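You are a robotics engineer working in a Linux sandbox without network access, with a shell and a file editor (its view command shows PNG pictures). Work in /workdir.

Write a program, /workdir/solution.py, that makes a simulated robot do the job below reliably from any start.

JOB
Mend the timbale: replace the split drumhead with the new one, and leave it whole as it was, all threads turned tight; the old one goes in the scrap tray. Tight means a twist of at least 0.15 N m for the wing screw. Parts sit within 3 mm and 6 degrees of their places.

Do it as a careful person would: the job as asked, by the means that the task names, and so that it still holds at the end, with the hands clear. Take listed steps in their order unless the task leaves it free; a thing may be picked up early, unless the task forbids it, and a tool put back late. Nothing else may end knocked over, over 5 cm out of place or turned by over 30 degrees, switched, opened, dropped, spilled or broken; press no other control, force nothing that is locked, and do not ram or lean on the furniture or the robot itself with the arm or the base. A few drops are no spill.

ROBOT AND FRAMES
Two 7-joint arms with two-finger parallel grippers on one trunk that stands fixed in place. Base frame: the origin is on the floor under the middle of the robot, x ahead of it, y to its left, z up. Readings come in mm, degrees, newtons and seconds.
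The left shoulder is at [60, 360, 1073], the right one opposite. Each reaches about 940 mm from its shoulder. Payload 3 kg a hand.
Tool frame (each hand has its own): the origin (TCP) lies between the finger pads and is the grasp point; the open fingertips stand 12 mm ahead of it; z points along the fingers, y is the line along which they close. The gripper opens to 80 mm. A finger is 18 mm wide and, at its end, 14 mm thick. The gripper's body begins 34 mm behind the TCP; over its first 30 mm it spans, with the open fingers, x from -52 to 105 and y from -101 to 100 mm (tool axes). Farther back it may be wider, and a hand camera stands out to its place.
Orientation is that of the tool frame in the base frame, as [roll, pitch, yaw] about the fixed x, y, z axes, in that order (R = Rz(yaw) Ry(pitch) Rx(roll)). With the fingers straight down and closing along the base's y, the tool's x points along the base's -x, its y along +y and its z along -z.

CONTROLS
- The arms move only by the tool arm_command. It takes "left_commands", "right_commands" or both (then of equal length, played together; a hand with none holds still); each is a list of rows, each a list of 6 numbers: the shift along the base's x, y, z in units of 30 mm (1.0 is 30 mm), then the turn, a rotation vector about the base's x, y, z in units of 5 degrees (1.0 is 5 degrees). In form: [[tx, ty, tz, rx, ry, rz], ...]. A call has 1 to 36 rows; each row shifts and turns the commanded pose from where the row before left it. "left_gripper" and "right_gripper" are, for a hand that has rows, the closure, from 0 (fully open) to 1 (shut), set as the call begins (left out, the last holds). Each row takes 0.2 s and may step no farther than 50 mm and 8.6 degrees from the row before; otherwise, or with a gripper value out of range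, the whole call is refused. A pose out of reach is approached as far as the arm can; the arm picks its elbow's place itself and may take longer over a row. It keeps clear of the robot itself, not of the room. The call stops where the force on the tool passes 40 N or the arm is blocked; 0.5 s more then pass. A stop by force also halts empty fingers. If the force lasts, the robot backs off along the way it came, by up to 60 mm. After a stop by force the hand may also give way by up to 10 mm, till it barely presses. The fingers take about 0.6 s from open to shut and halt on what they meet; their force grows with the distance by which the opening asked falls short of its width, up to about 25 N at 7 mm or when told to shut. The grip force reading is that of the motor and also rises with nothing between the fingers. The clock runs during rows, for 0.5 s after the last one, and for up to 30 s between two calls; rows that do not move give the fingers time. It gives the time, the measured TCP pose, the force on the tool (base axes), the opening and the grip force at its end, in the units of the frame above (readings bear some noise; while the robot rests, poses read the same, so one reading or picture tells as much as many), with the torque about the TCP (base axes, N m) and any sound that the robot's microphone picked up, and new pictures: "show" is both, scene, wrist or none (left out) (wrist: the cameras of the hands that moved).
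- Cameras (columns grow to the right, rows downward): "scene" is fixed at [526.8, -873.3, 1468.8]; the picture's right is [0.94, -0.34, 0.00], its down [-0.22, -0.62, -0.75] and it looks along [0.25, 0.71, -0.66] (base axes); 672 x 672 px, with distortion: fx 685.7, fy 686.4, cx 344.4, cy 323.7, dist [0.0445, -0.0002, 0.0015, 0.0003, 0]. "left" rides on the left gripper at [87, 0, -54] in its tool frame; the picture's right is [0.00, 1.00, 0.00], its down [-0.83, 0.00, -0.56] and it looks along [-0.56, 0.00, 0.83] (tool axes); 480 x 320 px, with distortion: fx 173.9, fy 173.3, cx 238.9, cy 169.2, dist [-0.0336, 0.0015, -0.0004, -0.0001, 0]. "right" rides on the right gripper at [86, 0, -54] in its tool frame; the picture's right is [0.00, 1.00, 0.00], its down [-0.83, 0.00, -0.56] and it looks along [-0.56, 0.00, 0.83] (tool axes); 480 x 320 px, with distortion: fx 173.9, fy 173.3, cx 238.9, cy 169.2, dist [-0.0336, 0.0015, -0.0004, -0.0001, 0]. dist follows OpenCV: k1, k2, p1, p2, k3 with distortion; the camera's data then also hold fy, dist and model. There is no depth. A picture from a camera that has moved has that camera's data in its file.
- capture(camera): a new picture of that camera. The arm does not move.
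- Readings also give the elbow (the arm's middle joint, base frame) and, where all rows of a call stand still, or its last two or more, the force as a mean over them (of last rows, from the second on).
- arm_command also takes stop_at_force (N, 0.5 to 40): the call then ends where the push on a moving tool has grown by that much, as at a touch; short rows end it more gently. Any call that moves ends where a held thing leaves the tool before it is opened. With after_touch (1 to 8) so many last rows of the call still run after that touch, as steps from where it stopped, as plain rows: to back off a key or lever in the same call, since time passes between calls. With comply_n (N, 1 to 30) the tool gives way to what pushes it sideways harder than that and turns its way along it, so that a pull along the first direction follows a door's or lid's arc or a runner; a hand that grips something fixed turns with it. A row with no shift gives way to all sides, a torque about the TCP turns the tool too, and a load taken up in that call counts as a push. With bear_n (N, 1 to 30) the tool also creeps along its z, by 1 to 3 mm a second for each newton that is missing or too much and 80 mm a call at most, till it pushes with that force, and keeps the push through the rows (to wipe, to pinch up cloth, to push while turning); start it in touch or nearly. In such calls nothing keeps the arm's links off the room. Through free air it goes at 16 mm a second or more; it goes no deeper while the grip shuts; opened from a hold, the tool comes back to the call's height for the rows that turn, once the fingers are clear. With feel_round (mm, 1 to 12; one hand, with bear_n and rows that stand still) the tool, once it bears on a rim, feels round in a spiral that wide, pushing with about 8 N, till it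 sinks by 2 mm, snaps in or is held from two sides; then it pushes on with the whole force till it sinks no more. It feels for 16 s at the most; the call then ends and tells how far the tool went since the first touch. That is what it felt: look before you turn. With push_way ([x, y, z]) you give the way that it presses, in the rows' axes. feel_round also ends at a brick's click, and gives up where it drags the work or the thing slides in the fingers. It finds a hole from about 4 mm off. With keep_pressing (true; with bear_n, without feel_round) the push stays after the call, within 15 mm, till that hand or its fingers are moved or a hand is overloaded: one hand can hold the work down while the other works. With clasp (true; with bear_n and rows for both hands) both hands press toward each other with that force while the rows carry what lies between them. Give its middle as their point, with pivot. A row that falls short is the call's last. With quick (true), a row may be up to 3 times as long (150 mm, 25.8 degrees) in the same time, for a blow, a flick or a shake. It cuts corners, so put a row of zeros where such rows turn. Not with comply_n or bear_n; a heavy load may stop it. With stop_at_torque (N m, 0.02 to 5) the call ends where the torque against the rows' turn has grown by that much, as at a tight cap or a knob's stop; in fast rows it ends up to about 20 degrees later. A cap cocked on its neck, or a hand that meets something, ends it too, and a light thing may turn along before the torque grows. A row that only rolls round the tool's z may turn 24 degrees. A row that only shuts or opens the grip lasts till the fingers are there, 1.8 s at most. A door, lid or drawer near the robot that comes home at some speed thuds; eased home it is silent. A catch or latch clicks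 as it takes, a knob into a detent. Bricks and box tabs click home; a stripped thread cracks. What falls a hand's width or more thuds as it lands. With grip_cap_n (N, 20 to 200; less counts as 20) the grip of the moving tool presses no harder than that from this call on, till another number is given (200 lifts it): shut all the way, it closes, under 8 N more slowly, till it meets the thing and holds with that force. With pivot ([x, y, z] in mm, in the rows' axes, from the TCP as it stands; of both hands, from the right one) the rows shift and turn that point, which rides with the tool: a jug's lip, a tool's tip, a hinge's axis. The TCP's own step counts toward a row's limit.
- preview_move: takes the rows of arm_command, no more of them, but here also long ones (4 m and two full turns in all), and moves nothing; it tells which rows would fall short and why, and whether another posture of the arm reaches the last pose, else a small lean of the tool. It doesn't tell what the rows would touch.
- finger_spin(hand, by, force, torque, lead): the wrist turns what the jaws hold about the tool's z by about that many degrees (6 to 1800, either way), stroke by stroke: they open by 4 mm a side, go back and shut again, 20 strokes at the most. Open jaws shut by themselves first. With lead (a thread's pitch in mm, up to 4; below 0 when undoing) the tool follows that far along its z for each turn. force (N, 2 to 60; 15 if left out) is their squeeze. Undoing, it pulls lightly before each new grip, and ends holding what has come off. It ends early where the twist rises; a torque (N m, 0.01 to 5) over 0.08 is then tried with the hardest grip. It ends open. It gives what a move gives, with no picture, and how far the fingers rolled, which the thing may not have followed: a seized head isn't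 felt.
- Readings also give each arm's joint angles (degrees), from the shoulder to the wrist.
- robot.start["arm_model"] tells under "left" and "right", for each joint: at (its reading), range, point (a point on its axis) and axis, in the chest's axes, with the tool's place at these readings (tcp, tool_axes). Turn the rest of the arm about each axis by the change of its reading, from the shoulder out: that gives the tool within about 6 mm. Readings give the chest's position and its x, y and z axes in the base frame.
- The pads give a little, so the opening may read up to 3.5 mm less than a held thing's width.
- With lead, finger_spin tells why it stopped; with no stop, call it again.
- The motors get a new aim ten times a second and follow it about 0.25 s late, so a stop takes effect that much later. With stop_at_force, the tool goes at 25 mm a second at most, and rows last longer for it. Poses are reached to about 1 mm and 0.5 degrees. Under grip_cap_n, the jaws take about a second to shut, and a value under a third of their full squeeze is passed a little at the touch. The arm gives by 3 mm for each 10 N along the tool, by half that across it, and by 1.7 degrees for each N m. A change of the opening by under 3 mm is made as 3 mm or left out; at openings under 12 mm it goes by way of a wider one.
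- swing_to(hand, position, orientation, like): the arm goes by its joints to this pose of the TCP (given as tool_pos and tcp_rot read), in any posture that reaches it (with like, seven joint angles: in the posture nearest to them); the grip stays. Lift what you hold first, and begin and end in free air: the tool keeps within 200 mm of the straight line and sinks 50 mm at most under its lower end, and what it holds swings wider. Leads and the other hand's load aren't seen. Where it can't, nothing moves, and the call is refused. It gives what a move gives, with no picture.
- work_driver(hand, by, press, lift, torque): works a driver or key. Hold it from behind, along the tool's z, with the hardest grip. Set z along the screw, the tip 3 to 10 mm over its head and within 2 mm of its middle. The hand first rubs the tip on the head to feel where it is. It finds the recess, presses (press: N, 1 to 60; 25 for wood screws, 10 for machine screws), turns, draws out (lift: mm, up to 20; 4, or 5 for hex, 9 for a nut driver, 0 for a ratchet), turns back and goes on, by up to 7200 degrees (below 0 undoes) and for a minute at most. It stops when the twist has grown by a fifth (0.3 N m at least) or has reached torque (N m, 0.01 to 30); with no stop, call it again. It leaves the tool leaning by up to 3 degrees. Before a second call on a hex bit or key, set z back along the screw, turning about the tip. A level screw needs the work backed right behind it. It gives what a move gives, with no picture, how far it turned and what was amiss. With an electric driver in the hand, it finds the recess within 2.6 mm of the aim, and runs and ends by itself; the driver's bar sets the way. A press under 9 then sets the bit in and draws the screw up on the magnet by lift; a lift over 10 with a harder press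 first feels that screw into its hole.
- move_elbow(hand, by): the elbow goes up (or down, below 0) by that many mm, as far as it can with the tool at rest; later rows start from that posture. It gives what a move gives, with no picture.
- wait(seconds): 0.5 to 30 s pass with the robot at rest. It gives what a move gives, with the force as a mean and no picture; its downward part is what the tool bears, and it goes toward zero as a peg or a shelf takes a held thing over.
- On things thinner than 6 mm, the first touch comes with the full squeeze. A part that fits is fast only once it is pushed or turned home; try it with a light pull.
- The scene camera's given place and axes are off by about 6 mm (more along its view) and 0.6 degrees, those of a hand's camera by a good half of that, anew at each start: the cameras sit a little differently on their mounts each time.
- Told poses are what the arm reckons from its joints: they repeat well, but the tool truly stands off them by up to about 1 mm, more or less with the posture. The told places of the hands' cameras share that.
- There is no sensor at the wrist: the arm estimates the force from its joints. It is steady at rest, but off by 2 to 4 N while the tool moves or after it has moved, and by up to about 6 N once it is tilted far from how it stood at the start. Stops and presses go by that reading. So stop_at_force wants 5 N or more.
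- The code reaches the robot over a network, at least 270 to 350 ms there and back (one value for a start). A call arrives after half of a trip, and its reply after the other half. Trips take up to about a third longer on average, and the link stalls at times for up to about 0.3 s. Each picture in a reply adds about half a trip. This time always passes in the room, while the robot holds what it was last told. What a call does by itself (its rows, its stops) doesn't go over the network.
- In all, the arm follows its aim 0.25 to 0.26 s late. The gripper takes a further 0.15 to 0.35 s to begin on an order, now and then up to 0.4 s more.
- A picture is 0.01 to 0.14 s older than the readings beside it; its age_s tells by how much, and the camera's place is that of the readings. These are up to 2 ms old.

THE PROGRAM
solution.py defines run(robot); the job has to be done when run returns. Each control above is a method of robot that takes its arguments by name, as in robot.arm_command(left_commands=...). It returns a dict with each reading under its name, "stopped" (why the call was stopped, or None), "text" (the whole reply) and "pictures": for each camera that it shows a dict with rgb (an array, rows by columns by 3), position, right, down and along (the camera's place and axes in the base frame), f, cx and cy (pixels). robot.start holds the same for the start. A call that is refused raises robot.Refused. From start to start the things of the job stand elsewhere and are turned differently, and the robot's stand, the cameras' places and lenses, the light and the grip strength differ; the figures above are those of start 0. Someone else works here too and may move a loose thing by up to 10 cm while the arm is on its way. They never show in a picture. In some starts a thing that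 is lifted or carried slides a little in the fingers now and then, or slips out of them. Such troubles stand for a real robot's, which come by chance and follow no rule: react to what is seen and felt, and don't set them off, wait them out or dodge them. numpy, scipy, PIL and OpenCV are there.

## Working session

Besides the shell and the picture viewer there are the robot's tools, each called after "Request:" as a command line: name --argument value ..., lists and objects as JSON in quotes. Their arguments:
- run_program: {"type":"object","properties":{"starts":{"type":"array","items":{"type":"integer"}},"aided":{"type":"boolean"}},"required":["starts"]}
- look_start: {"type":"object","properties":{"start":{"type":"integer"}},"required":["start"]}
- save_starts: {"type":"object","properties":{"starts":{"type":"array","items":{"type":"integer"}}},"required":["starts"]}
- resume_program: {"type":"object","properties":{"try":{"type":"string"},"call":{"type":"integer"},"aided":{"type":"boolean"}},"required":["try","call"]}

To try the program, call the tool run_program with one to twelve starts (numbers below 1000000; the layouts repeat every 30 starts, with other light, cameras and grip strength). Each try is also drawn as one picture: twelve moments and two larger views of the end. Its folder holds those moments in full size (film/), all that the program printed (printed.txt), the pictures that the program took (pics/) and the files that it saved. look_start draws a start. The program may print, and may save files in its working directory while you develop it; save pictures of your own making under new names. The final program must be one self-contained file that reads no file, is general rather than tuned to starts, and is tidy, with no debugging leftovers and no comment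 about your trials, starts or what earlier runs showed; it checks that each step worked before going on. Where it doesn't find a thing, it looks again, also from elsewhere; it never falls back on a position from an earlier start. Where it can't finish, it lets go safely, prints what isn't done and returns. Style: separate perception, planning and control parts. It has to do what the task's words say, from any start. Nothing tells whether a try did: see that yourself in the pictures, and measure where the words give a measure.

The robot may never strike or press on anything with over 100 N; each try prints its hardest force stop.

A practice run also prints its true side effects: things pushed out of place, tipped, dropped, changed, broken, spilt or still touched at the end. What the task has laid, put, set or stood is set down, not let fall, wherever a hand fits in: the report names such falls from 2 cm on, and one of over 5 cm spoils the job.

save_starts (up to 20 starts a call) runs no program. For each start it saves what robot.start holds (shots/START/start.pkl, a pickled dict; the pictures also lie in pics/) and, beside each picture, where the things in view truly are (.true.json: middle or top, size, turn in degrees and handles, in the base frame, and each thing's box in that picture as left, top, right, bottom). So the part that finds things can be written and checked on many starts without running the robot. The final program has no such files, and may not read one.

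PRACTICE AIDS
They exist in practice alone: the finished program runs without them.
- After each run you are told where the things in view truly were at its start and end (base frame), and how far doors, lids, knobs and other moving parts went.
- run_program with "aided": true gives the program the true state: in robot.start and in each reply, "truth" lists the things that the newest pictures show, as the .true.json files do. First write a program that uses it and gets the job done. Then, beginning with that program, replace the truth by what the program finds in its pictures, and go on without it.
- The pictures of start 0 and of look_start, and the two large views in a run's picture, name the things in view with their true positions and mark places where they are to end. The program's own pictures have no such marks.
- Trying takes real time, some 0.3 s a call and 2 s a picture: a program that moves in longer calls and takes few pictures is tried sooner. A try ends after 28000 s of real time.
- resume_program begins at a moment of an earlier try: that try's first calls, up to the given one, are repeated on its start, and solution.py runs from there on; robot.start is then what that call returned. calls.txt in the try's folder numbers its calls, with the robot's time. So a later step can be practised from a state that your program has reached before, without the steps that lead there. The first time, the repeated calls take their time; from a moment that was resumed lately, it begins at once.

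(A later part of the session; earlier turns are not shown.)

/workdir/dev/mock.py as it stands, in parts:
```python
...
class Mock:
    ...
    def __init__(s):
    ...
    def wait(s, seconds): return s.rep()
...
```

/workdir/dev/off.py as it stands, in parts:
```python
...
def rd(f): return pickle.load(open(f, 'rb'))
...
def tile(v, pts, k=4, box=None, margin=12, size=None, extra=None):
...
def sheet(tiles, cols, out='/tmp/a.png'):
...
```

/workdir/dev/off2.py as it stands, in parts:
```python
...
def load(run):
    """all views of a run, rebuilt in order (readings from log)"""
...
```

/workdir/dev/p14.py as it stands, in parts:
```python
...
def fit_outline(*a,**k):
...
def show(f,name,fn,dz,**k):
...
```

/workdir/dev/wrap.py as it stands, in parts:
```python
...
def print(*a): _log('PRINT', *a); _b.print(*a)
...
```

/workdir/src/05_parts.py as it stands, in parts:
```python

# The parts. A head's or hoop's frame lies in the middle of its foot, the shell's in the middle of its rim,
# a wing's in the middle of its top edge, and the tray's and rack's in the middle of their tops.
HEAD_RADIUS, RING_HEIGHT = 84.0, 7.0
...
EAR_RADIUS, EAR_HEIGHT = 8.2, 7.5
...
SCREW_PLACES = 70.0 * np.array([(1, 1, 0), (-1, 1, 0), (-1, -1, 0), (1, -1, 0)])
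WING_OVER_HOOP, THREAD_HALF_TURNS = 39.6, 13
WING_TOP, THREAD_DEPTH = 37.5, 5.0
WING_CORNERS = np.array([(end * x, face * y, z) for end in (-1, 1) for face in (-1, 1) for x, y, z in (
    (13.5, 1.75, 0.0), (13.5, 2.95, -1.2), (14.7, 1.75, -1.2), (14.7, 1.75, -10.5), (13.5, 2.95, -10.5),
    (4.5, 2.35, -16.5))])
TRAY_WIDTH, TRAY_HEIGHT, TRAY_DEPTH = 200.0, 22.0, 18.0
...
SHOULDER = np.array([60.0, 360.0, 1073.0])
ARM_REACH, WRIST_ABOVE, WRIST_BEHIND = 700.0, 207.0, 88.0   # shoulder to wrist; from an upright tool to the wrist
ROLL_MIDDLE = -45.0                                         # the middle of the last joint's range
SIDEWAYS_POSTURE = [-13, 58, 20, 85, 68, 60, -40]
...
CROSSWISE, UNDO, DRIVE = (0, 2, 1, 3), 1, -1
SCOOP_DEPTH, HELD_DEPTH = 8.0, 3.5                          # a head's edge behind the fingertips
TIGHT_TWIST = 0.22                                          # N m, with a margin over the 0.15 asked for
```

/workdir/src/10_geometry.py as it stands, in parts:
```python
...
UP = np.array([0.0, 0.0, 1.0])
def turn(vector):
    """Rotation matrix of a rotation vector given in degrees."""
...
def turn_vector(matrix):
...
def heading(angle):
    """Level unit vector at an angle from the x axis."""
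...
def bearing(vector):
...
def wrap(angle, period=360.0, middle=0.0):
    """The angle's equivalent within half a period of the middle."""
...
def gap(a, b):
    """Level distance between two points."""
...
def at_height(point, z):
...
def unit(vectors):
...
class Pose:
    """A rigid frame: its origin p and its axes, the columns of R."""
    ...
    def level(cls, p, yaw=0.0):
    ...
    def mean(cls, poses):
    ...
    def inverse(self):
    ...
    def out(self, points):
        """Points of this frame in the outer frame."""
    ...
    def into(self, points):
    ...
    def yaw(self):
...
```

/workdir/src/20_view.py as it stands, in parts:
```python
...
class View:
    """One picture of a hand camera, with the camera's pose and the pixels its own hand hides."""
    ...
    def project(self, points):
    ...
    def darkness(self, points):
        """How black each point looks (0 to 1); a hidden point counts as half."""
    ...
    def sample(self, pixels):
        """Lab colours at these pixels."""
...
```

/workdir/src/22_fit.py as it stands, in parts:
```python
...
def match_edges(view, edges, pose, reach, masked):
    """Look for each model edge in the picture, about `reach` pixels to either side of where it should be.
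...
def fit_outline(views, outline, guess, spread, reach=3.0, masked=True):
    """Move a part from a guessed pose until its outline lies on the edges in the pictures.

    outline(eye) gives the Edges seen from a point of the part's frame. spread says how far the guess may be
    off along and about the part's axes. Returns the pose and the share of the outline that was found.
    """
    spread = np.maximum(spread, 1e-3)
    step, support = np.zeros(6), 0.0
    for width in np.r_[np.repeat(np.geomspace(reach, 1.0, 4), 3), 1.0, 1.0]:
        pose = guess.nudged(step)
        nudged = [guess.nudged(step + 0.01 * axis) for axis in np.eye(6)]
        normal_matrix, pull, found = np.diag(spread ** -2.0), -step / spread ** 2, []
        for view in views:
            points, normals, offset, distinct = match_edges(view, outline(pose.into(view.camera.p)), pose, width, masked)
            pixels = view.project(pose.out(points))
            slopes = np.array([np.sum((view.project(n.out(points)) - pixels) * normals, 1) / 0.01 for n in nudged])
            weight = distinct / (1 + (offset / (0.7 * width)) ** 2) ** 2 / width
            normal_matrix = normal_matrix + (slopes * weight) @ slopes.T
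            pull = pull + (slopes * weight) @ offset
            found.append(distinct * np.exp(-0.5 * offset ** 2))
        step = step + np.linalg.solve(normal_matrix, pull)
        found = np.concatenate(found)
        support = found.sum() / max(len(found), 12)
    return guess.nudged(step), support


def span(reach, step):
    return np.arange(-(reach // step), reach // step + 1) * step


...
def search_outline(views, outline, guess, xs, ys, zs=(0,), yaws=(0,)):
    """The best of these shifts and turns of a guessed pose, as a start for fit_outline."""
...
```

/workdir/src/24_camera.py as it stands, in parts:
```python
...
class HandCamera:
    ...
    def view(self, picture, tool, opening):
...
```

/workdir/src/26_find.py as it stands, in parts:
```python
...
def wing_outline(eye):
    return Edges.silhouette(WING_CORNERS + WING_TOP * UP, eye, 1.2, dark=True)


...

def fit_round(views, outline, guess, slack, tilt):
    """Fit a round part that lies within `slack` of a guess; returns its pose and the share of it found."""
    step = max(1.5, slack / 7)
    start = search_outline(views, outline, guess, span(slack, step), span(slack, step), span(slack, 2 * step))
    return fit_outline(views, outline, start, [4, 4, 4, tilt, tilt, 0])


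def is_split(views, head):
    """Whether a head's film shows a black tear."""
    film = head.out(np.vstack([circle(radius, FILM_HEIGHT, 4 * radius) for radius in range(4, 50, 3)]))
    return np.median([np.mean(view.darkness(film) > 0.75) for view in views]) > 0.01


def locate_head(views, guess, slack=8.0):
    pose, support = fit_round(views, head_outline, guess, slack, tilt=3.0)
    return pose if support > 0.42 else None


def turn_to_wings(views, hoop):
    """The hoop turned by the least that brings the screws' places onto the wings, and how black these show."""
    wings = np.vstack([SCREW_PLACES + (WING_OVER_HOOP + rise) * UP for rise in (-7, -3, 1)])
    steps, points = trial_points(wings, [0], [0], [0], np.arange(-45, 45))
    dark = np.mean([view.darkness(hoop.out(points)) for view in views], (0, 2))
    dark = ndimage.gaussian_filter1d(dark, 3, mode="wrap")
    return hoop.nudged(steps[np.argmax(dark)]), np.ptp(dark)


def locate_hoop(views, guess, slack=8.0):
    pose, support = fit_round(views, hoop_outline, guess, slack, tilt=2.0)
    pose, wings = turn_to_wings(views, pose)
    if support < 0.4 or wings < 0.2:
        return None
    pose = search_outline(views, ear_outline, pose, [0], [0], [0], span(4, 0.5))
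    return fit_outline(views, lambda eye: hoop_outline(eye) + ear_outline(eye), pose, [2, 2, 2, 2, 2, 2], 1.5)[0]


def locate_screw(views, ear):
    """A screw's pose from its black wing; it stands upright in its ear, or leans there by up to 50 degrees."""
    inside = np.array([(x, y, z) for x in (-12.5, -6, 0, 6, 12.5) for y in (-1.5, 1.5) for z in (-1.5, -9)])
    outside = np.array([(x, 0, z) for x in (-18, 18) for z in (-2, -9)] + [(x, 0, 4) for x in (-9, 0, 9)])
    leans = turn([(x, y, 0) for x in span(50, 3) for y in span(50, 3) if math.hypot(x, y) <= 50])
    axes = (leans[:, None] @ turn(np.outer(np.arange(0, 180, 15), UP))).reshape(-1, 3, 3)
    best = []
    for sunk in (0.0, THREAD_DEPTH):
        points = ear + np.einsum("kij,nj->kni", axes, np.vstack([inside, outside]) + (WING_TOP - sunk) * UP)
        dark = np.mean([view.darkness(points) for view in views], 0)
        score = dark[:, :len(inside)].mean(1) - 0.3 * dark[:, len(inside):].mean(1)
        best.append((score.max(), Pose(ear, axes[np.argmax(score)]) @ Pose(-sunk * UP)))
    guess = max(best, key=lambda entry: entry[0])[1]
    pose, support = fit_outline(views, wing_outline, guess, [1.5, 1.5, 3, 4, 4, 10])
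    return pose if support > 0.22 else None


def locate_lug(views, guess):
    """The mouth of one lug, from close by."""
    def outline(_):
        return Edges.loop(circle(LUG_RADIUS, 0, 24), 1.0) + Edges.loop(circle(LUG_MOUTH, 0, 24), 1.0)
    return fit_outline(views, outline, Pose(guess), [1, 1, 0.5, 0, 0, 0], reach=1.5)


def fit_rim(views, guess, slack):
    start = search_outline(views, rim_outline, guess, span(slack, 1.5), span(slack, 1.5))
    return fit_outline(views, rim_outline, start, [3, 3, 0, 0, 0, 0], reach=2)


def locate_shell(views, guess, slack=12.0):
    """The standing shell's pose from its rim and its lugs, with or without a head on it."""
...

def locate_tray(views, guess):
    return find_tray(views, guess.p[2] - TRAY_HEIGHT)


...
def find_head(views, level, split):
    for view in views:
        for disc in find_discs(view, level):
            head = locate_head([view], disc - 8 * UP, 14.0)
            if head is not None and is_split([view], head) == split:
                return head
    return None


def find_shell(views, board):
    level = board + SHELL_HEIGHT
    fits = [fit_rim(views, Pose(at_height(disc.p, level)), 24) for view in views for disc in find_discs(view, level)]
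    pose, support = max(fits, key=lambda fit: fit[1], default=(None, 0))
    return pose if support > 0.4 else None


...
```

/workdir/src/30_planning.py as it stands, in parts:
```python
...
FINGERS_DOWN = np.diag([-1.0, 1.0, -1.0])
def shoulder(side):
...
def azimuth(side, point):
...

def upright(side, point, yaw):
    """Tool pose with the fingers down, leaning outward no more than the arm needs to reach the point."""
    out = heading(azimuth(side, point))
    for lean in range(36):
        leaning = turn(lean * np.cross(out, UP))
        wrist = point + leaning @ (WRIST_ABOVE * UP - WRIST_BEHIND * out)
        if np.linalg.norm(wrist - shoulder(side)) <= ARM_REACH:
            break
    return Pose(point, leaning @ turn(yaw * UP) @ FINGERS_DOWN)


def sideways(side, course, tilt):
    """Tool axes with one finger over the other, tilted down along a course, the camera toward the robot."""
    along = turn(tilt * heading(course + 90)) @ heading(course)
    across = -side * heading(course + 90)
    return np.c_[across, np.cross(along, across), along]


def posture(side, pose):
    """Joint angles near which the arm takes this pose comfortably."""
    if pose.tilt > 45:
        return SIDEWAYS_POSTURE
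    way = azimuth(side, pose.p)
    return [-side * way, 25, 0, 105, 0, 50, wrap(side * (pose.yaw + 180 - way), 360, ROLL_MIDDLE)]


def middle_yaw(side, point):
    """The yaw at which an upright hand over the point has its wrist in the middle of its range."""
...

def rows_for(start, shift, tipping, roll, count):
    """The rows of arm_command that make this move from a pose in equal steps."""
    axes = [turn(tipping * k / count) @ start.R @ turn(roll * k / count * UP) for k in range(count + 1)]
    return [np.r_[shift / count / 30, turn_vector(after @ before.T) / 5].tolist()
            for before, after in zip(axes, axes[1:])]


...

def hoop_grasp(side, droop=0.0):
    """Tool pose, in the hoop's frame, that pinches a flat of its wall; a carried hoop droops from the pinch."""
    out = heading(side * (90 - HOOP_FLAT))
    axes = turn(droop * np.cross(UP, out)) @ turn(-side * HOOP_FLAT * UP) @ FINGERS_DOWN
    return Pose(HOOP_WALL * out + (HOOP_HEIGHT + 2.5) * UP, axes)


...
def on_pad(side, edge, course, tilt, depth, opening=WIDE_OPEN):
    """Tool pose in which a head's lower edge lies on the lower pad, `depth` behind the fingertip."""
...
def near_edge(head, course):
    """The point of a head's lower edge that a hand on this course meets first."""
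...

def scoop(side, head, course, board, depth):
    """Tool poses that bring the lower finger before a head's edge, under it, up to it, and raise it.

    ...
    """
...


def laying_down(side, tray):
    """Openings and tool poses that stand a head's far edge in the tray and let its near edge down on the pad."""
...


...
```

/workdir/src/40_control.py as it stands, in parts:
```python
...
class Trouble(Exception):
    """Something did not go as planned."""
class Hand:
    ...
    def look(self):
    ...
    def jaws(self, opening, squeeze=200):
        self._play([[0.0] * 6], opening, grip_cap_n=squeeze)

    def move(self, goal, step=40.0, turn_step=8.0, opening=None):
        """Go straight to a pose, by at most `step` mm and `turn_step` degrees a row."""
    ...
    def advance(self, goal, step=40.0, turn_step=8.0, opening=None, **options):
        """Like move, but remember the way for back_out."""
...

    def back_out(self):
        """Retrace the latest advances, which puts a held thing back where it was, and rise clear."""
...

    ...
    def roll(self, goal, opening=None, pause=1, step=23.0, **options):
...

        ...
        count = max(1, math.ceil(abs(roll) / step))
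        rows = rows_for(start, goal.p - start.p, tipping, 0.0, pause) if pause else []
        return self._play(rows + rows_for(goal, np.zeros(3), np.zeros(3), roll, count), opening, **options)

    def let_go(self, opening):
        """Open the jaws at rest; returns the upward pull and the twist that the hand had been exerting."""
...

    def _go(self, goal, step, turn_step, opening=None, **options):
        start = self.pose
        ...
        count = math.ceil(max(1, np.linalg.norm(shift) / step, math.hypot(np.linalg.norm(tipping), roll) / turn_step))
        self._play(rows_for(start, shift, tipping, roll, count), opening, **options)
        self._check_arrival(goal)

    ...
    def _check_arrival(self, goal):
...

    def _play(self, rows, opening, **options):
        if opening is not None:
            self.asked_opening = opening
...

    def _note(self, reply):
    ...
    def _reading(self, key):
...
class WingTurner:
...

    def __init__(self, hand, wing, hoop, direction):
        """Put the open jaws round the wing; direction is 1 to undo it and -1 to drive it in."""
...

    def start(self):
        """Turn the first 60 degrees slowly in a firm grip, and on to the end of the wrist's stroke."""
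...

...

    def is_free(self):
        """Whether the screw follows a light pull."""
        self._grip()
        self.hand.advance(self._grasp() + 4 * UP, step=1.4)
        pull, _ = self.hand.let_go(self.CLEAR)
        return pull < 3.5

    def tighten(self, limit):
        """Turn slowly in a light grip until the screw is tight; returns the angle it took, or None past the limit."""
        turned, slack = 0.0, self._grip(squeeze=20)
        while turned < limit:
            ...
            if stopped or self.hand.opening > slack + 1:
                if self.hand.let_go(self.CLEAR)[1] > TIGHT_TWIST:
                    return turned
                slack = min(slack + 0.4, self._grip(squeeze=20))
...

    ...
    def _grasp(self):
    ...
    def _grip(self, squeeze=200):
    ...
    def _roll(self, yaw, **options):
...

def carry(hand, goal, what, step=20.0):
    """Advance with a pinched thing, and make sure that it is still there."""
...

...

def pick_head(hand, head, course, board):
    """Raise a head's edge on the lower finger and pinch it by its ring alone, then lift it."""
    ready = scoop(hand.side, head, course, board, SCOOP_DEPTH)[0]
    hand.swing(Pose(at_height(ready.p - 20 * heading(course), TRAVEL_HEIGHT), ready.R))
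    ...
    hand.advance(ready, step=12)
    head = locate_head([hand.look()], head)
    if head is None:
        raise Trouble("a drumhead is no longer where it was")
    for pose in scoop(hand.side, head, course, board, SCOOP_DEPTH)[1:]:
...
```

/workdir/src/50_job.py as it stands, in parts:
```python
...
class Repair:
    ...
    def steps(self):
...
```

```bash
cd /workdir && python3 - <<'E'
def sub(p, a, b, n=1):
    s=open(p).read(); assert s.count(a)>=1, (p,a); open(p,'w').write(s.replace(a,b) if n==0 else s.replace(a,b,n))
def cut(p, a, b, new):
    s=open(p).read(); i=s.index(a); j=s.index(b,i) if b else len(s); open(p,'w').write(s[:i]+new+s[j:])
# ---- parts
p='src/05_parts.py'
sub(p,"""# The parts. A head's or hoop's frame lies in the middle of its foot, the shell's in the middle of its rim,
# a wing's in the middle of its top edge, and the tray's and rack's in the middle of their tops.""",
"""# The parts. A head's or hoop's frame lies in the middle of its foot, the shell's in the middle of its rim,
# a screw's halfway along it with x along the wing, and the tray's and rack's in the middle of their tops.""")
cut(p,"WING_OVER_HOOP, THREAD","WING_CORNERS","""WING_TOP, WING_MIDDLE = 37.5, 31.0
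THREAD_DEPTH, THREAD_HALF_TURNS = 5.0, 13
""")
sub(p,"(4.5, 2.35, -16.5))])","(4.5, 2.35, -16.5))]) + [0, 0, WING_TOP]")
sub(p,"700.0, 207.0, 88.0 ","711.0, 207.0, 88.0 ")
sub(p,"ROLL_MIDDLE = -45.0                                         # the middle of the last joint's range",
      "ROLL_MIDDLE, ROLL_RANGE = -45.0, 152.0                      # the last joint goes this far to either side")
cut(p,"SCOOP_DEPTH, HELD","TIGHT_TWIST","""GRIP_OVER_HOOP = 38.6                                       # round a wing, the fingertips just clear the hoop
HELD_DEPTH = 3.5                                            # a pinched head's edge behind the fingertips
TOPPLED = 15.5                                              # a screw that leans more has slid off its lug
""")
p='src/26_find.py'
sub(p,"WING_CORNERS + WING_TOP * UP","WING_CORNERS")
cut(p,"def locate_lug","def fit_rim","")
sub(p,"SCREW_PLACES + (WING_OVER_HOOP + rise) * UP for rise in (-7, -3, 1)","SCREW_PLACES + (EAR_HEIGHT + WING_MIDDLE + rise) * UP for rise in (-6, -2, 2)")
p='src/22_fit.py'
sub(p,"""            points, normals, offset, distinct = match_edges(view, outline(pose.into(view.camera.p)), pose, width, masked)
""","""            edges = outline(pose.into(view.camera.p))
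            points, normals, offset, distinct = match_edges(view, edges, pose, width, masked)
""")
# ---- planning
p='src/30_planning.py'
cut(p,"def upright","def sideways",'''def overreach(side, pose):
    """By how much the arm is too short for a tool pose; 0 within its reach."""
    x, y, z = pose.into(shoulder(side))
    return max(0.0, math.hypot(math.hypot(x, y) - WRIST_BEHIND, z + WRIST_ABOVE) - ARM_REACH)


def upright(side, point, yaw):
    """Tool pose with the fingers down, leaning outward no more than the arm needs to reach the point."""
    hinge = np.cross(heading(azimuth(side, point)), UP)
    poses = (Pose(point, turn(lean * hinge) @ turn(yaw * UP) @ FINGERS_DOWN) for lean in np.arange(0, 36, 0.5))
    return min(poses, key=lambda pose: overreach(side, pose))


''')
sub(p,'''    way = azimuth(side, pose.p)
    return [-side * way, 25, 0, 105, 0, 50, wrap(side * (pose.yaw + 180 - way), 360, ROLL_MIDDLE)]
''','''    return [-side * azimuth(side, pose.p), 25, 0, 105, 0, 50, wrist_roll(side, pose.p, pose.yaw + 180)]


def wrist_roll(side, point, yaw):
    """The last joint's angle of an upright hand at this yaw."""
    return wrap(side * (yaw - azimuth(side, point)), 360, ROLL_MIDDLE)
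''')
cut(p,"def rows_for","def hoop_grasp",'''def straight_path(start, shift, tipping, roll, count):
    """The poses that make this move from a pose in equal steps."""
    return [Pose(start.p + share * shift, turn(share * tipping) @ start.R @ turn(share * roll * UP))
            for share in np.arange(1, count + 1) / count]


def rows_through(poses):
    """The rows of arm_command that lead from each pose to the next."""
    return [np.r_[(after.p - before.p) / 30, turn_vector(after.R @ before.R.T) / 5].tolist()
            for before, after in zip(poses, poses[1:])]


def wing_grasp(side, wing, hoop, yaw):
    """Tool pose round a wing that stands at this point."""
    pose = upright(side, at_height(wing, hoop.p[2] + GRIP_OVER_HOOP), yaw)
    return pose + 0.4 * pose.tilt * UP


def wing_over(side, mouth):
    """Where a pinched wing has to be for the screw's foot to stand at a lug's mouth."""
    length = WING_TOP + WING_MIDDLE
    return mouth - length * upright(side, mouth + length * UP, 0).R[:, 2]


def leaning(x, y, z, course, tilt, lift):
    """The frame of a screw that leans toward a course about the point x, y, z, and is drawn out by `lift`."""
    return Pose([x, y, z], turn(course * UP) @ turn([0, tilt, 0])) @ Pose(lift * UP)


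def righting(side, screw, hoop, mouth):
    """Tool poses that pinch a toppled screw by its wing, draw it up, and stand it on its lug's mouth.

    The hand tips over with the screw. Where the arm could not follow, it first swings the screw round in its ear.
    """
    roll = wrist_roll(side, screw.p, bearing(screw.R[:, 2]) + 180) - ROLL_MIDDLE
    swings = np.arange(-ROLL_RANGE, ROLL_RANGE + 1, 8) - np.clip(roll, -ROLL_RANGE, ROLL_RANGE)
    course = bearing(screw.R[:, 2]) + side * (np.clip(roll, -ROLL_RANGE, ROLL_RANGE) - roll)
    inward = unit(at_height(hoop.p - screw.p, 0))
    fallen = leaning(*screw.p, course, screw.tilt, 0)
    plans = []
    for tipped, swung in itertools.product((12, 6, 0), [0, *side * swings]):
        if max(heading(course + share * swung) @ inward for share in (0.2, 0.4, 0.6, 0.8, 1)) > max(
                0.55, heading(course) @ inward):
            continue
        place = at_height(fallen.out(WING_MIDDLE * UP), hoop.p[2] + GRIP_OVER_HOOP + tipped / 8)
        grip = fallen.inverse() @ leaning(*place, course, tipped, 0) @ Pose([0, 0, 0], np.diag([1, -1, -1]))
        rest, over = screw.tilt - tipped, mouth + WING_TOP * UP
        stages = np.array([(*screw.p, course, screw.tilt, 0), (*screw.p, course, screw.tilt, 12),
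                           (*screw.p, course, rest, 12), (*screw.p, course + swung, rest, 12),
                           (*over, course + swung, 0, 12), (*over, course + swung, 0, 0)])
        short = max(overreach(side, leaning(*stage) @ grip) for stage in stages)
        plans.append((20 * short + abs(swung) - 4 * tipped, stages, grip))
    _, stages, grip = min(plans, key=lambda plan: plan[0])
    return [leaning(*stage) @ grip for first, last in zip(stages, stages[1:])
            for stage in np.linspace(first, last, 2 + int(np.max(np.abs(last - first) / [2, 2, 2, 6, 3, 2])))]


''')
cut(p,"def scoop","def laying_down",'''def scoop(side, head, course, board):
    """Tool poses that bring the lower finger before a head's edge, under it, up to it, and raise it.

    The hand tilts steeply where it would otherwise touch the board, and flattens as the edge comes up.
    """
    edge, way = near_edge(head, course), heading(course)
    tilt = np.interp(edge[2] - board, [30, 60], [33, 15])
    depth, lift, draw = (np.interp(tilt, [15, 33], ends) for ends in ([4.5, 8.6], [10, 17], [0, 3]))
    under = on_pad(side, edge - 2.5 * UP, course, tilt, depth)
    return (under - 22 * way, under, on_pad(side, edge + 3 * UP, course, tilt, depth),
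            on_pad(side, edge + lift * UP - draw * way, course, min(tilt, 18), depth))


def course_between_rails(side, head, rack, board):
    """A course along the new head's rails, turned away from the robot as far as the arm's reach needs."""
    courses = rack.yaw - side * np.arange(85, 76, -1)
    return min(courses, key=lambda course: max(overreach(side, pose + 12 * heading(0))
                                               for pose in scoop(side, head, course, board)))


''')
# ---- control
p='src/40_control.py'
sub(p,"""        rows = rows_for(start, goal.p - start.p, tipping, 0.0, pause) if pause else []
        return self._play(rows + rows_for(goal, np.zeros(3), np.zeros(3), roll, count), opening, **options)
""","""        path = [start] + (straight_path(start, goal.p - start.p, tipping, 0.0, pause) if pause else [])
        path += straight_path(path[-1], np.zeros(3), np.zeros(3), roll, count)
        return self._play(path, opening, **options)
""")
sub(p,"self._play([[0.0] * 6], opening, grip_cap_n=squeeze)","self._play([self.pose] * 2, opening, grip_cap_n=squeeze)")
sub(p,"self._play(rows_for(start, shift, tipping, roll, count), opening, **options)","self._play([start] + straight_path(start, shift, tipping, roll, count), opening, **options)")
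sub(p,"""    def _play(self, rows, opening, **options):
""","""    def _play(self, path, opening, **options):
        rows = rows_through(path)
""")
sub(p,"    def back_out(self):",'''    def follow(self, path):
        """Go through closely spaced poses."""
        self.trail.clear()
        self._play([self.pose] + path, None)
        self._check_arrival(path[-1])

    def back_out(self):''')
cut(p,"    def let_go(","    def _go(",'''    def load(self):
        """The upward pull and the clockwise twist that the hand exerts at rest, each with an unknown offset."""
        self._note(self.robot.wait(seconds=0.5))
        return -self._reading("wrist_force")[2], self._reading("torque")[2]

''')
cut(p,"    def __init__(self, hand, wing, hoop, direction):","    def start(",'''    def __init__(self, hand, wing, yaw, hoop, direction):
        """Put the open jaws round the wing, which stands at this point and yaw."""
        self.hand, self.wing, self.hoop, self.direction = hand, wing, hoop, direction
        middle = middle_yaw(hand.side, wing)
        self.yaw, self.end = wrap(yaw, 180, middle - 60 * direction), middle + 90 * direction
        hand.move(self._grasp() + 36 * UP, opening=self.CLEAR)
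        hand.advance(self._grasp(), step=6, stop_at_force=15)

    def centre(self):
        """Pinch the wing from two sides in turn, which brings a leaning screw onto the tool's axis."""
        self._grip()
        self._roll(self.yaw + 90 * self.direction, opening=self.SLOT, pause=3, step=10)
        self._grip()

''')
cut(p,"    def is_free(","    def tighten(",'''    def is_free(self):
        """Whether the screw follows a light pull."""
        self._grip()
        slack = self.hand.load()[0]
        self.hand.advance(self._grasp() + 4.5 * UP, step=1.5)
        pull = self.hand.load()[0] - slack
        self.hand.move(self._grasp(), step=1.5)
        return pull < 5.2

''')
sub(p,"""                if self.hand.let_go(self.CLEAR)[1] > TIGHT_TWIST:
""","""                twist = self.hand.load()[1]
                self.hand.jaws(self.CLEAR)
                if twist - self.hand.load()[1] > TIGHT_TWIST:
""")
sub(p,"def carry(",'''def stand_screw_up(hand, screw, hoop, mouth):
    path = righting(hand.side, screw, hoop, mouth)
    hand.move(path[0] + 45 * UP, opening=56)
    hand.advance(path[0], step=6, stop_at_force=15)
    hand.jaws(0)
    if not 4 < hand.opening < 32:
        raise Trouble("the fingers do not hold a toppled screw")
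    hand.follow(path)
    hand.jaws(40)
    hand.move(path[-1] @ Pose(-45 * UP), step=12)


def carry(''')
sub(p,", course, board, SCOOP_DEPTH)",", course, board)",0)
sub(p,"    hand.look()\n    hand.jaws(0)\n","    hand.look()\n    hand.jaws(0)\n")
E
grep -n "let_go\|WING_OVER\|rows_for\|locate_wing" src/*.py dev/wrap.py dev/mock.py
```

```text
src/50_job.py:84:            place = self.hoop.pose.out(SCREW_PLACES[index] + (WING_OVER_HOOP + 2) * UP)
src/50_job.py:86:            wing = locate_wing(hand.survey(place, 40), place)
dev/wrap.py:51:_method(Hand, 'let_go'); _method(WingTurner, 'tighten')
dev/mock.py:41:locate_wing = lambda v, g, *a: Pose.level(g, 37)
```

```bash
cd /workdir && cat > dev/ed.py <<'E'
def sub(p, a, b, n=1):
    s=open(p).read(); assert s.count(a)>=1, (p,a); open(p,'w').write(s.replace(a,b) if n==0 else s.replace(a,b,n))
def cut(p, a, b, new):
    s=open(p).read(); i=s.index(a); j=s.index(b,i) if b else len(s); open(p,'w').write(s[:i]+new+s[j:])
E
python3 - <<'E'
exec(open('/workdir/dev/ed.py').read())
cut('src/30_planning.py',"def course_between_rails","def laying_down","")
p='src/26_find.py'
cut(p,"    guess = max(best,","def fit_rim",'''    guess, spread = max(best, key=lambda entry: entry[0])[1], [1.5, 1.5, 3, 4, 4, 10]
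    if guess.tilt < 9:
        guess, spread = Pose.level(guess.out(WING_MIDDLE * UP) - WING_MIDDLE * UP, guess.yaw), [3, 3, 3, 0, 0, 10]
    pose, support = fit_outline(views, wing_outline, guess, spread)
    return pose if support > 0.22 else None


''')
E
cat > /tmp/a.py <<'E'
exec(open('/workdir/dev/off2.py').read())
S=rd('/tmp/wings.pkl'); E=[]
for s in S:
    vs=[View(x['pic'],Pose(*x['cam']),Pose(*x['tool']),x['o']) for x in s['views']]
    t=s['t']; H=Pose.level(np.array(s['hoop']['centre'])-[0,0,11],s['hoop']['yaw'])
    ear=min(H.out(SCREW_PLACES+7.5*UP),key=lambda p:gap(p,t['centre']))
    if gap(ear,vs[0].tool.p)>10: continue
    P=locate_screw(vs,ear+[.7,-.7,0])
    e=np.r_[P.p-t['centre'],wrap(P.yaw-t['yaw'],180)]
    if t['tilt']==0: E.append(e)
    if t['tilt']>0 or P.tilt>1 or np.abs(e[:3]).max()>2: print(s['run'],s['call'],t['tilt'],round(P.tilt,1),e.round(1))
print(np.mean(E,0),np.std(E,0))
S=rd('/tmp/drums.pkl'); rng=np.random.default_rng(0); G=[];B=[];GS=[];BS=[]
for s in S[::2]:
    vs=[View(x['pic'],Pose(*x['cam']),Pose(*x['tool']),x['o']) for x in s['views']]
    Sh=Pose.level(at_height(s['shell']['centre'],839),wrap(s['shell']['yaw'],90)); on=s['hoop'] and gap(s['hoop']['centre'],Sh.p)<10
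    for d in (2,12,18,30,60):
        off=d*heading(rng.uniform(0,360))
        if on:
            Ht=Pose.level(np.array(s['hoop']['centre'])-[0,0,11],0); P,sup=fit_round(vs,hoop_outline,Ht+off,8,2.0)
            (G if np.linalg.norm(P.p-Ht.p)<3 else B).append((round(sup,2),d,round(turn_to_wings(vs,P)[1],2)))
        P=locate_shell(vs,Sh+off); (GS if P and gap(P.p,Sh.p)<2.5 and abs(wrap(P.yaw-Sh.yaw,90))<2 else BS).append((d,bool(on),P is not None))
f=lambda L:[tuple(float(x) for x in l) for l in L]
print('good',f(sorted(G)[:6]),len(G)); print('bad',f(sorted(B)[-10:]),len(B))
import collections; print(collections.Counter(GS),collections.Counter(BS))
E
python3 /tmp/a.py | sed 's/  */ /g'
```

```text
Traceback (most recent call last):
  File "/tmp/a.py", line 9, in <module>
    e=np.r_[P.p-t['centre'],wrap(P.yaw-t['yaw'],180)]
            ^^^
AttributeError: 'NoneType' object has no attribute 'p'
```

```bash
cd /workdir && sed -i 's/^    e=np.r_\[P.p/    if P is None: print(s["run"],s["call"],t,"NONE"); continue\n&/' /tmp/a.py && python3 /tmp/a.py | sed 's/  */ /g'
```

```text
019_start3 427 {'name': 'wing screw', 'centre': [642.0, 51.0, 840.0], 'size': [30.0, 12.0, 75.0], 'yaw': -165.0, 'tilt': 0, 'foot_top_z': [802.0, 877.0]} NONE
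019_start3 478 44 44.7 [-0.2 -0. -0.3 1.1]
019_start21 375 42 40.4 [-0.9 0.7 -1.8 0.5]
019_start1 325 42 42.2 [ 0.8 0.2 0.4 -0.4]
019_start0 346 14 13.8 [ 0.2 0.6 -0.9 0.9]
019_start0 425 44 44.9 [ 1.3 -0.3 -1.1 -0.1]
019_start0 475 44 45.0 [ 0.5 -0.3 -1. -0.5]
019_start5 385 7 10.2 [ 0.5 -1. -0.3 -2.4]
019_start5 420 42 41.3 [ 0.2 0.7 -0.5 -0.7]
019_start5 575 42 42.5 [-0.7 1. 0.2 0.4]
[-0.01 0.41 -0.41 -0.45] [0.44 0.58 0.68 1.23]
good [(0.49, 2.0, 0.6399999856948853), (0.55, 2.0, 0.6100000143051147), (0.61, 2.0, 0.5400000214576721), (0.61, 12.0, 0.5400000214576721), (0.61, 12.0, 0.6499999761581421), (0.62, 2.0, 0.4699999988079071)] 19
bad [(0.44, 18.0, 0.41999998688697815), (0.44, 18.0, 0.6499999761581421), (0.46, 18.0, 0.4699999988079071), (0.47, 12.0, 0.44999998807907104), (0.47, 18.0, 0.44999998807907104), (0.47, 18.0, 0.6299999952316284), (0.48, 12.0, 0.4399999976158142), (0.48, 12.0, 0.6800000071525574), (0.53, 12.0, 0.75), (0.54, 12.0, 0.6499999761581421)] 51
Counter({(2, True, True): 14, (12, True, True): 14, (18, True, True): 12, (2, False, True): 5, (12, False, True): 5, (18, False, True): 5}) Counter({(60, True, False): 14, (30, True, False): 11, (30, False, False): 5, (60, False, False): 4, (30, True, True): 3, (60, False, True): 1, (18, True, True): 1, (18, True, False): 1})
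```

```bash
cd /workdir && cat > /tmp/b.py <<'E'
exec(open('/workdir/dev/off2.py').read())
S=rd('/tmp/wings.pkl'); s=[s for s in S if s['run']=='019_start3' and s['call']==427][0]
vs=[View(x['pic'],Pose(*x['cam']),Pose(*x['tool']),x['o']) for x in s['views']]
for v,x in zip(vs,s['views']): v.rgb=x['pic']['rgb']
t=s['t']; P=Pose.level(t['centre'],t['yaw']); print(s['hoop'],s['shell'])
for v in vs: print(np.percentile(v.lab[...,0],75), v.sample(v.project(P.out([[0,0,31.],[8,0,33]]))))
sheet([tile(v,P.out(wing_outline(P.into(v.camera.p)).points),k=3,size=130) for v in vs],3)
E
python3 /tmp/b.py
```

```text
{'name': 'drum hoop', 'centre': [712.0, -20.0, 843.0], 'size': [176.0, 176.0, 22.0], 'yaw': -91.0, 'tilt': 0, 'foot_top_z': [832.0, 853.0]} {'name': 'timbale shell', 'centre': [711.0, -20.0, 794.0], 'size': [153.0, 153.0, 90.0], 'yaw': -91.0, 'tilt': 0, 'foot_top_z': [749.0, 839.0]}
56.4095 [[6.58 1.12 1.42]
 [7.04 0.58 1.96]]
70.132324 [[13.13  2.69  3.9 ]
 [16.41  1.26  3.21]]
75.52421 [[33.04  3.73  5.3 ]
 [40.59  3.04  5.12]]
```

View /tmp/a.png

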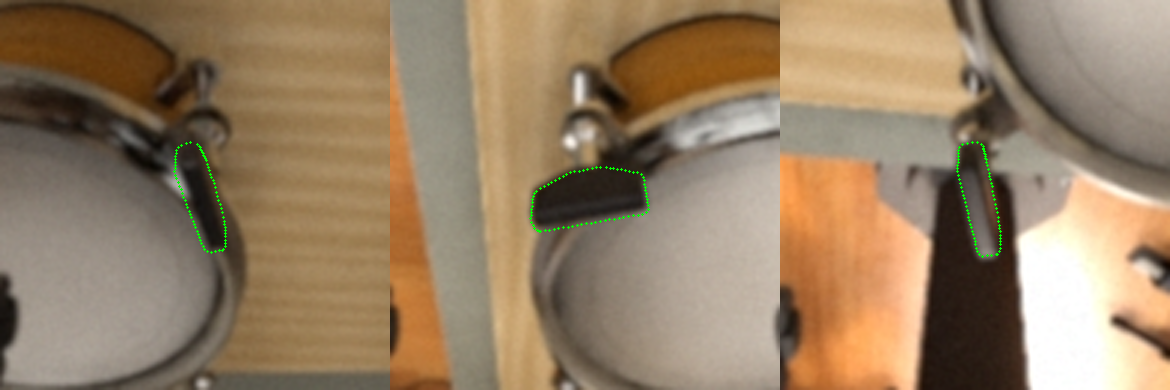

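```bash
cd /workdir && python3 - <<'E'
exec(open('/workdir/dev/ed.py').read())
p='src/26_find.py'
cut(p,"def locate_screw","def fit_rim",'''def guess_screw(views, ear):
    """Likely poses of a screw that stands in its ear or leans there, with how black their wings show."""
    inside = np.array([(x, y, z) for x in (-12.5, -6, 0, 6, 12.5) for y in (-1.5, 1.5) for z in (-1.5, -9)])
    outside = np.array([(x, 0, z) for x in (-18, 18) for z in (-2, -9)] + [(x, 0, 4) for x in (-9, 0, 9)])
    leans = np.array([(x, y, 0) for x in span(50, 3) for y in span(50, 3)])
    tilts = np.linalg.norm(leans, axis=1)
    guesses = []
    for lowest, highest, sunk in ((0, 9, 0), (0, 9, THREAD_DEPTH), (9, 50, 0)):
        for spin in range(0, 180, 15):
            axes = turn(leans[(lowest <= tilts) & (tilts < highest)]) @ turn(spin * UP)
            points = ear + np.einsum("kij,nj->kni", axes, np.vstack([inside, outside]) + (WING_TOP - sunk) * UP)
            dark = np.mean([view.darkness(points) for view in views], 0)
            score = dark[:, :len(inside)].mean(1) - 0.3 * dark[:, len(inside):].mean(1)
            guesses.append((score.max(), Pose(ear, axes[np.argmax(score)]) @ Pose(-sunk * UP)))
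    return sorted(guesses, key=lambda guess: -guess[0])[:12]


def locate_screw(views, ear):
    """A screw's pose from its black wing; one that leans only a little is given as upright under its wing."""
    fits = []
    for black, guess in guess_screw(views, ear):
        spread = [1.5, 1.5, 3, 4, 4, 10]
        if guess.tilt < 8.9:
            guess, spread = Pose.level(guess.out(WING_MIDDLE * UP) - WING_MIDDLE * UP, guess.yaw), [3, 3, 3, 0, 0, 10]
        pose, support = fit_outline(views, wing_outline, guess, spread)
        if support > 0.22:
            fits.append((support + 0.3 * black - 0.04 * (pose.tilt > 1), pose))
    return max(fits, key=lambda fit: fit[0])[1] if fits else None


''')
cut(p,"def fit_round","def is_split",'''def fit_round(views, outline, guess, slack, tilt):
    """Fit a round part that lies within `slack` of a guess; returns its pose and the share of it found."""
    start = search_outline(views, outline, guess, span(slack, 2.5), span(slack, 2.5), span(min(slack, 14), 3.5))
    start = search_outline(views, outline, start, span(3, 1), span(3, 1), span(3, 1.5))
    return fit_outline(views, outline, start, [4, 4, 4, tilt, tilt, 0])


''')
sub(p,"def locate_head(views, guess, slack=8.0)","def locate_head(views, guess, slack=20.0)")
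sub(p,"def locate_hoop(views, guess, slack=8.0)","def locate_hoop(views, guess, slack=20.0)")
sub(p,"disc - 8 * UP, 14.0)","disc - 8 * UP)")
E
sed -i 's/fit_round(vs,hoop_outline,Ht+off,8,2.0)/fit_round(vs,hoop_outline,Ht+off,20,2.0)/; s/for d in (2,12,18,30,60)/for d in (2,18,26,34,60)/; s/^    P=locate_screw.*/    t0=time.time(); P=locate_screw(vs,ear+[.7,-.7,0]); t1=time.time()-t0/; s/^print(np.mean(E,0),np.std(E,0))/print(np.mean(E,0),np.std(E,0),t1)/' /tmp/a.py; time python3 /tmp/a.py | sed 's/  */ /g; s/\([0-9]\.[0-9][0-9]\)[0-9]*/\1/g'
```

```text
019_start3 478 44 44.7 [-0.2 -0. -0.3 1.1]
019_start21 375 42 40.4 [-0.9 0.7 -1.8 0.5]
019_start1 325 42 42.2 [ 0.8 0.2 0.4 -0.4]
019_start0 346 14 13.8 [ 0.2 0.6 -0.9 0.9]
019_start0 425 44 44.9 [ 1.3 -0.3 -1.1 -0.1]
019_start0 475 44 45.0 [ 0.5 -0.3 -1. -0.5]
019_start5 385 7 0.0 [-1.5 3.4 -0.1 1.7]
019_start5 420 42 41.3 [ 0.2 0.7 -0.5 -0.7]
019_start5 575 42 42.5 [-0.7 1. 0.2 0.4]
[ 0.01 0.39 -0.39 -0.34] [0.45 0.55 0.62 0.93] 0.72
good [(0.49, 2.0, 0.63), (0.49, 18.0, 0.63), (0.55, 2.0, 0.61), (0.55, 26.0, 0.61), (0.56, 18.0, 0.61), (0.61, 2.0, 0.54)] 36
bad [(0.46, 34.0, 0.5), (0.46, 34.0, 0.51), (0.46, 34.0, 0.61), (0.47, 26.0, 0.62), (0.47, 34.0, 0.46), (0.48, 34.0, 0.63), (0.49, 26.0, 0.73), (0.53, 26.0, 0.46), (0.54, 34.0, 0.34), (0.57, 26.0, 0.46)] 34
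Counter({(2, True, True): 14, (18, True, True): 10, (2, False, True): 5, (18, False, True): 5, (26, False, True): 1}) Counter({(60, True, False): 14, (34, True, False): 12, (26, True, False): 11, (34, False, False): 5, (60, False, False): 4, (26, True, True): 3, (26, False, False): 3, (18, True, True): 2, (18, True, False): 2, (34, True, True): 2, (26, False, True): 1, (60, False, True): 1})
real	2m30.054s
user	2m31.150s
sys	0m2.502s
```

```bash
cd /workdir && python3 - <<'E'
exec(open('/workdir/dev/ed.py').read())
p='src/26_find.py'
cut(p,"def fit_round","def is_split",'''def fit_round(views, outline, guess, reach, tilt):
    """Fit a round part that lies near a guess or has been slid from there by up to `reach`.

    Returns its pose and the share of its outline that was found.
    """
    starts = [search_outline(views, outline, guess, span(10, 2), span(10, 2), span(12, 3)),
              search_outline(views, outline, guess, span(reach, 3), span(reach, 3))]
    starts = [search_outline(views, outline, start, span(3, 1), span(3, 1), span(3, 1.5)) for start in starts]
    return max((fit_outline(views, outline, start, [4, 4, 4, tilt, tilt, 0]) for start in starts), key=support_of)


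''')
sub(p,"""def locate_head(views, guess, slack=20.0):
    pose, support = fit_round(views, head_outline, guess, slack, tilt=3.0)""","""def locate_head(views, guess, reach=FARTHEST_MOVE):
    pose, support = fit_round(views, head_outline, guess, reach, tilt=3.0)""")
sub(p,"""def locate_hoop(views, guess, slack=20.0):
    pose, support = fit_round(views, hoop_outline, guess, slack, tilt=2.0)""","""def locate_hoop(views, guess, reach=FARTHEST_MOVE):
    pose, support = fit_round(views, hoop_outline, guess, reach, tilt=2.0)""")
sub(p,"locate_head([view], disc - 8 * UP)","locate_head([view], disc - 8 * UP, 15)")
cut(p,"def fit_rim","def locate_tray",'''def fit_rim(views, guess, reach):
    start = search_outline(views, rim_outline, guess, span(reach, 3), span(reach, 3))
    start = search_outline(views, rim_outline, start, span(3, 1), span(3, 1))
    return fit_outline(views, rim_outline, start, [3, 3, 0, 0, 0, 0], reach=2)


def fit_lugs(views, guess):
    start = search_outline(views, lug_outline, guess, span(2, 2), span(2, 2), [0], span(45, 1))
    start = search_outline(views, lug_outline, start, span(4, 1), span(4, 1), [0], span(3, 0.5))
    return fit_outline(views, lug_outline, start, [2, 2, 0, 0, 0, 2], reach=1.5)


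def locate_shell(views, guess):
    """The standing shell's pose from its rim and its lugs, with or without a head on it."""
    starts = [guess] + [fit_rim(views, guess, reach)[0] for reach in (12, FARTHEST_MOVE)]
    pose, support = max((fit_lugs(views, start) for start in starts), key=support_of)
    return Pose.level(pose.p, wrap(pose.yaw, 90)) if support > 0.35 else None


''')
sub(p,"key=lambda fit: fit[1], default","key=support_of, default")
sub('src/22_fit.py',"def span(",'''def support_of(fit):
    return fit[1]


def span(''')
sub('src/05_parts.py',"TIGHT_TWIST","FARTHEST_MOVE = 108.0                                       # how far a thing is looked for round its last place\nTIGHT_TWIST")
E
cat > /tmp/a.py <<'E'
exec(open('/workdir/dev/off2.py').read())
from multiprocessing import Pool
cv2.setNumThreads(1)
S=rd('/tmp/drums.pkl')
def job(i):
    s=S[i]; rng=np.random.default_rng(i); out=[]
    vs=[View(x['pic'],Pose(*x['cam']),Pose(*x['tool']),x['o']) for x in s['views']]
    Sh=Pose.level(at_height(s['shell']['centre'],839),wrap(s['shell']['yaw'],90)); on=bool(s['hoop'] and gap(s['hoop']['centre'],Sh.p)<10)
    for d in (2,25,70):
        off=d*heading(rng.uniform(0,360)); t0=time.process_time()
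        if on:
            Ht=Pose.level(np.array(s['hoop']['centre'])-[0,0,11],0); P=locate_hoop(vs,Ht+off+[0,0,1.5])
            out.append(('hoop',d,'none' if P is None else 'ok' if np.linalg.norm(P.p-Ht.p)<3 else 'BAD'))
        P=locate_shell(vs,Sh+off); out.append(('shell',on,d,'none' if P is None else 'ok' if gap(P.p,Sh.p)<2.5 and abs(wrap(P.yaw-Sh.yaw,90))<2.2 else 'BAD'))
    return out,time.process_time()-t0
import collections
R=Pool(os.cpu_count()).map(job,range(len(S))); print(sorted(collections.Counter(x for r in R for x in r[0]).items(),key=str), max(r[1] for r in R), os.cpu_count())
E
time python3 /tmp/a.py
```

```text
[(('hoop', 2, 'ok'), 26), (('hoop', 25, 'ok'), 26), (('hoop', 70, 'ok'), 26), (('shell', False, 2, 'ok'), 12), (('shell', False, 25, 'ok'), 12), (('shell', False, 70, 'ok'), 12), (('shell', True, 2, 'ok'), 26), (('shell', True, 25, 'ok'), 26), (('shell', True, 70, 'ok'), 26)] 4.736897941999985 2
real	3m11.577s
user	5m47.812s
sys	0m16.896s
```

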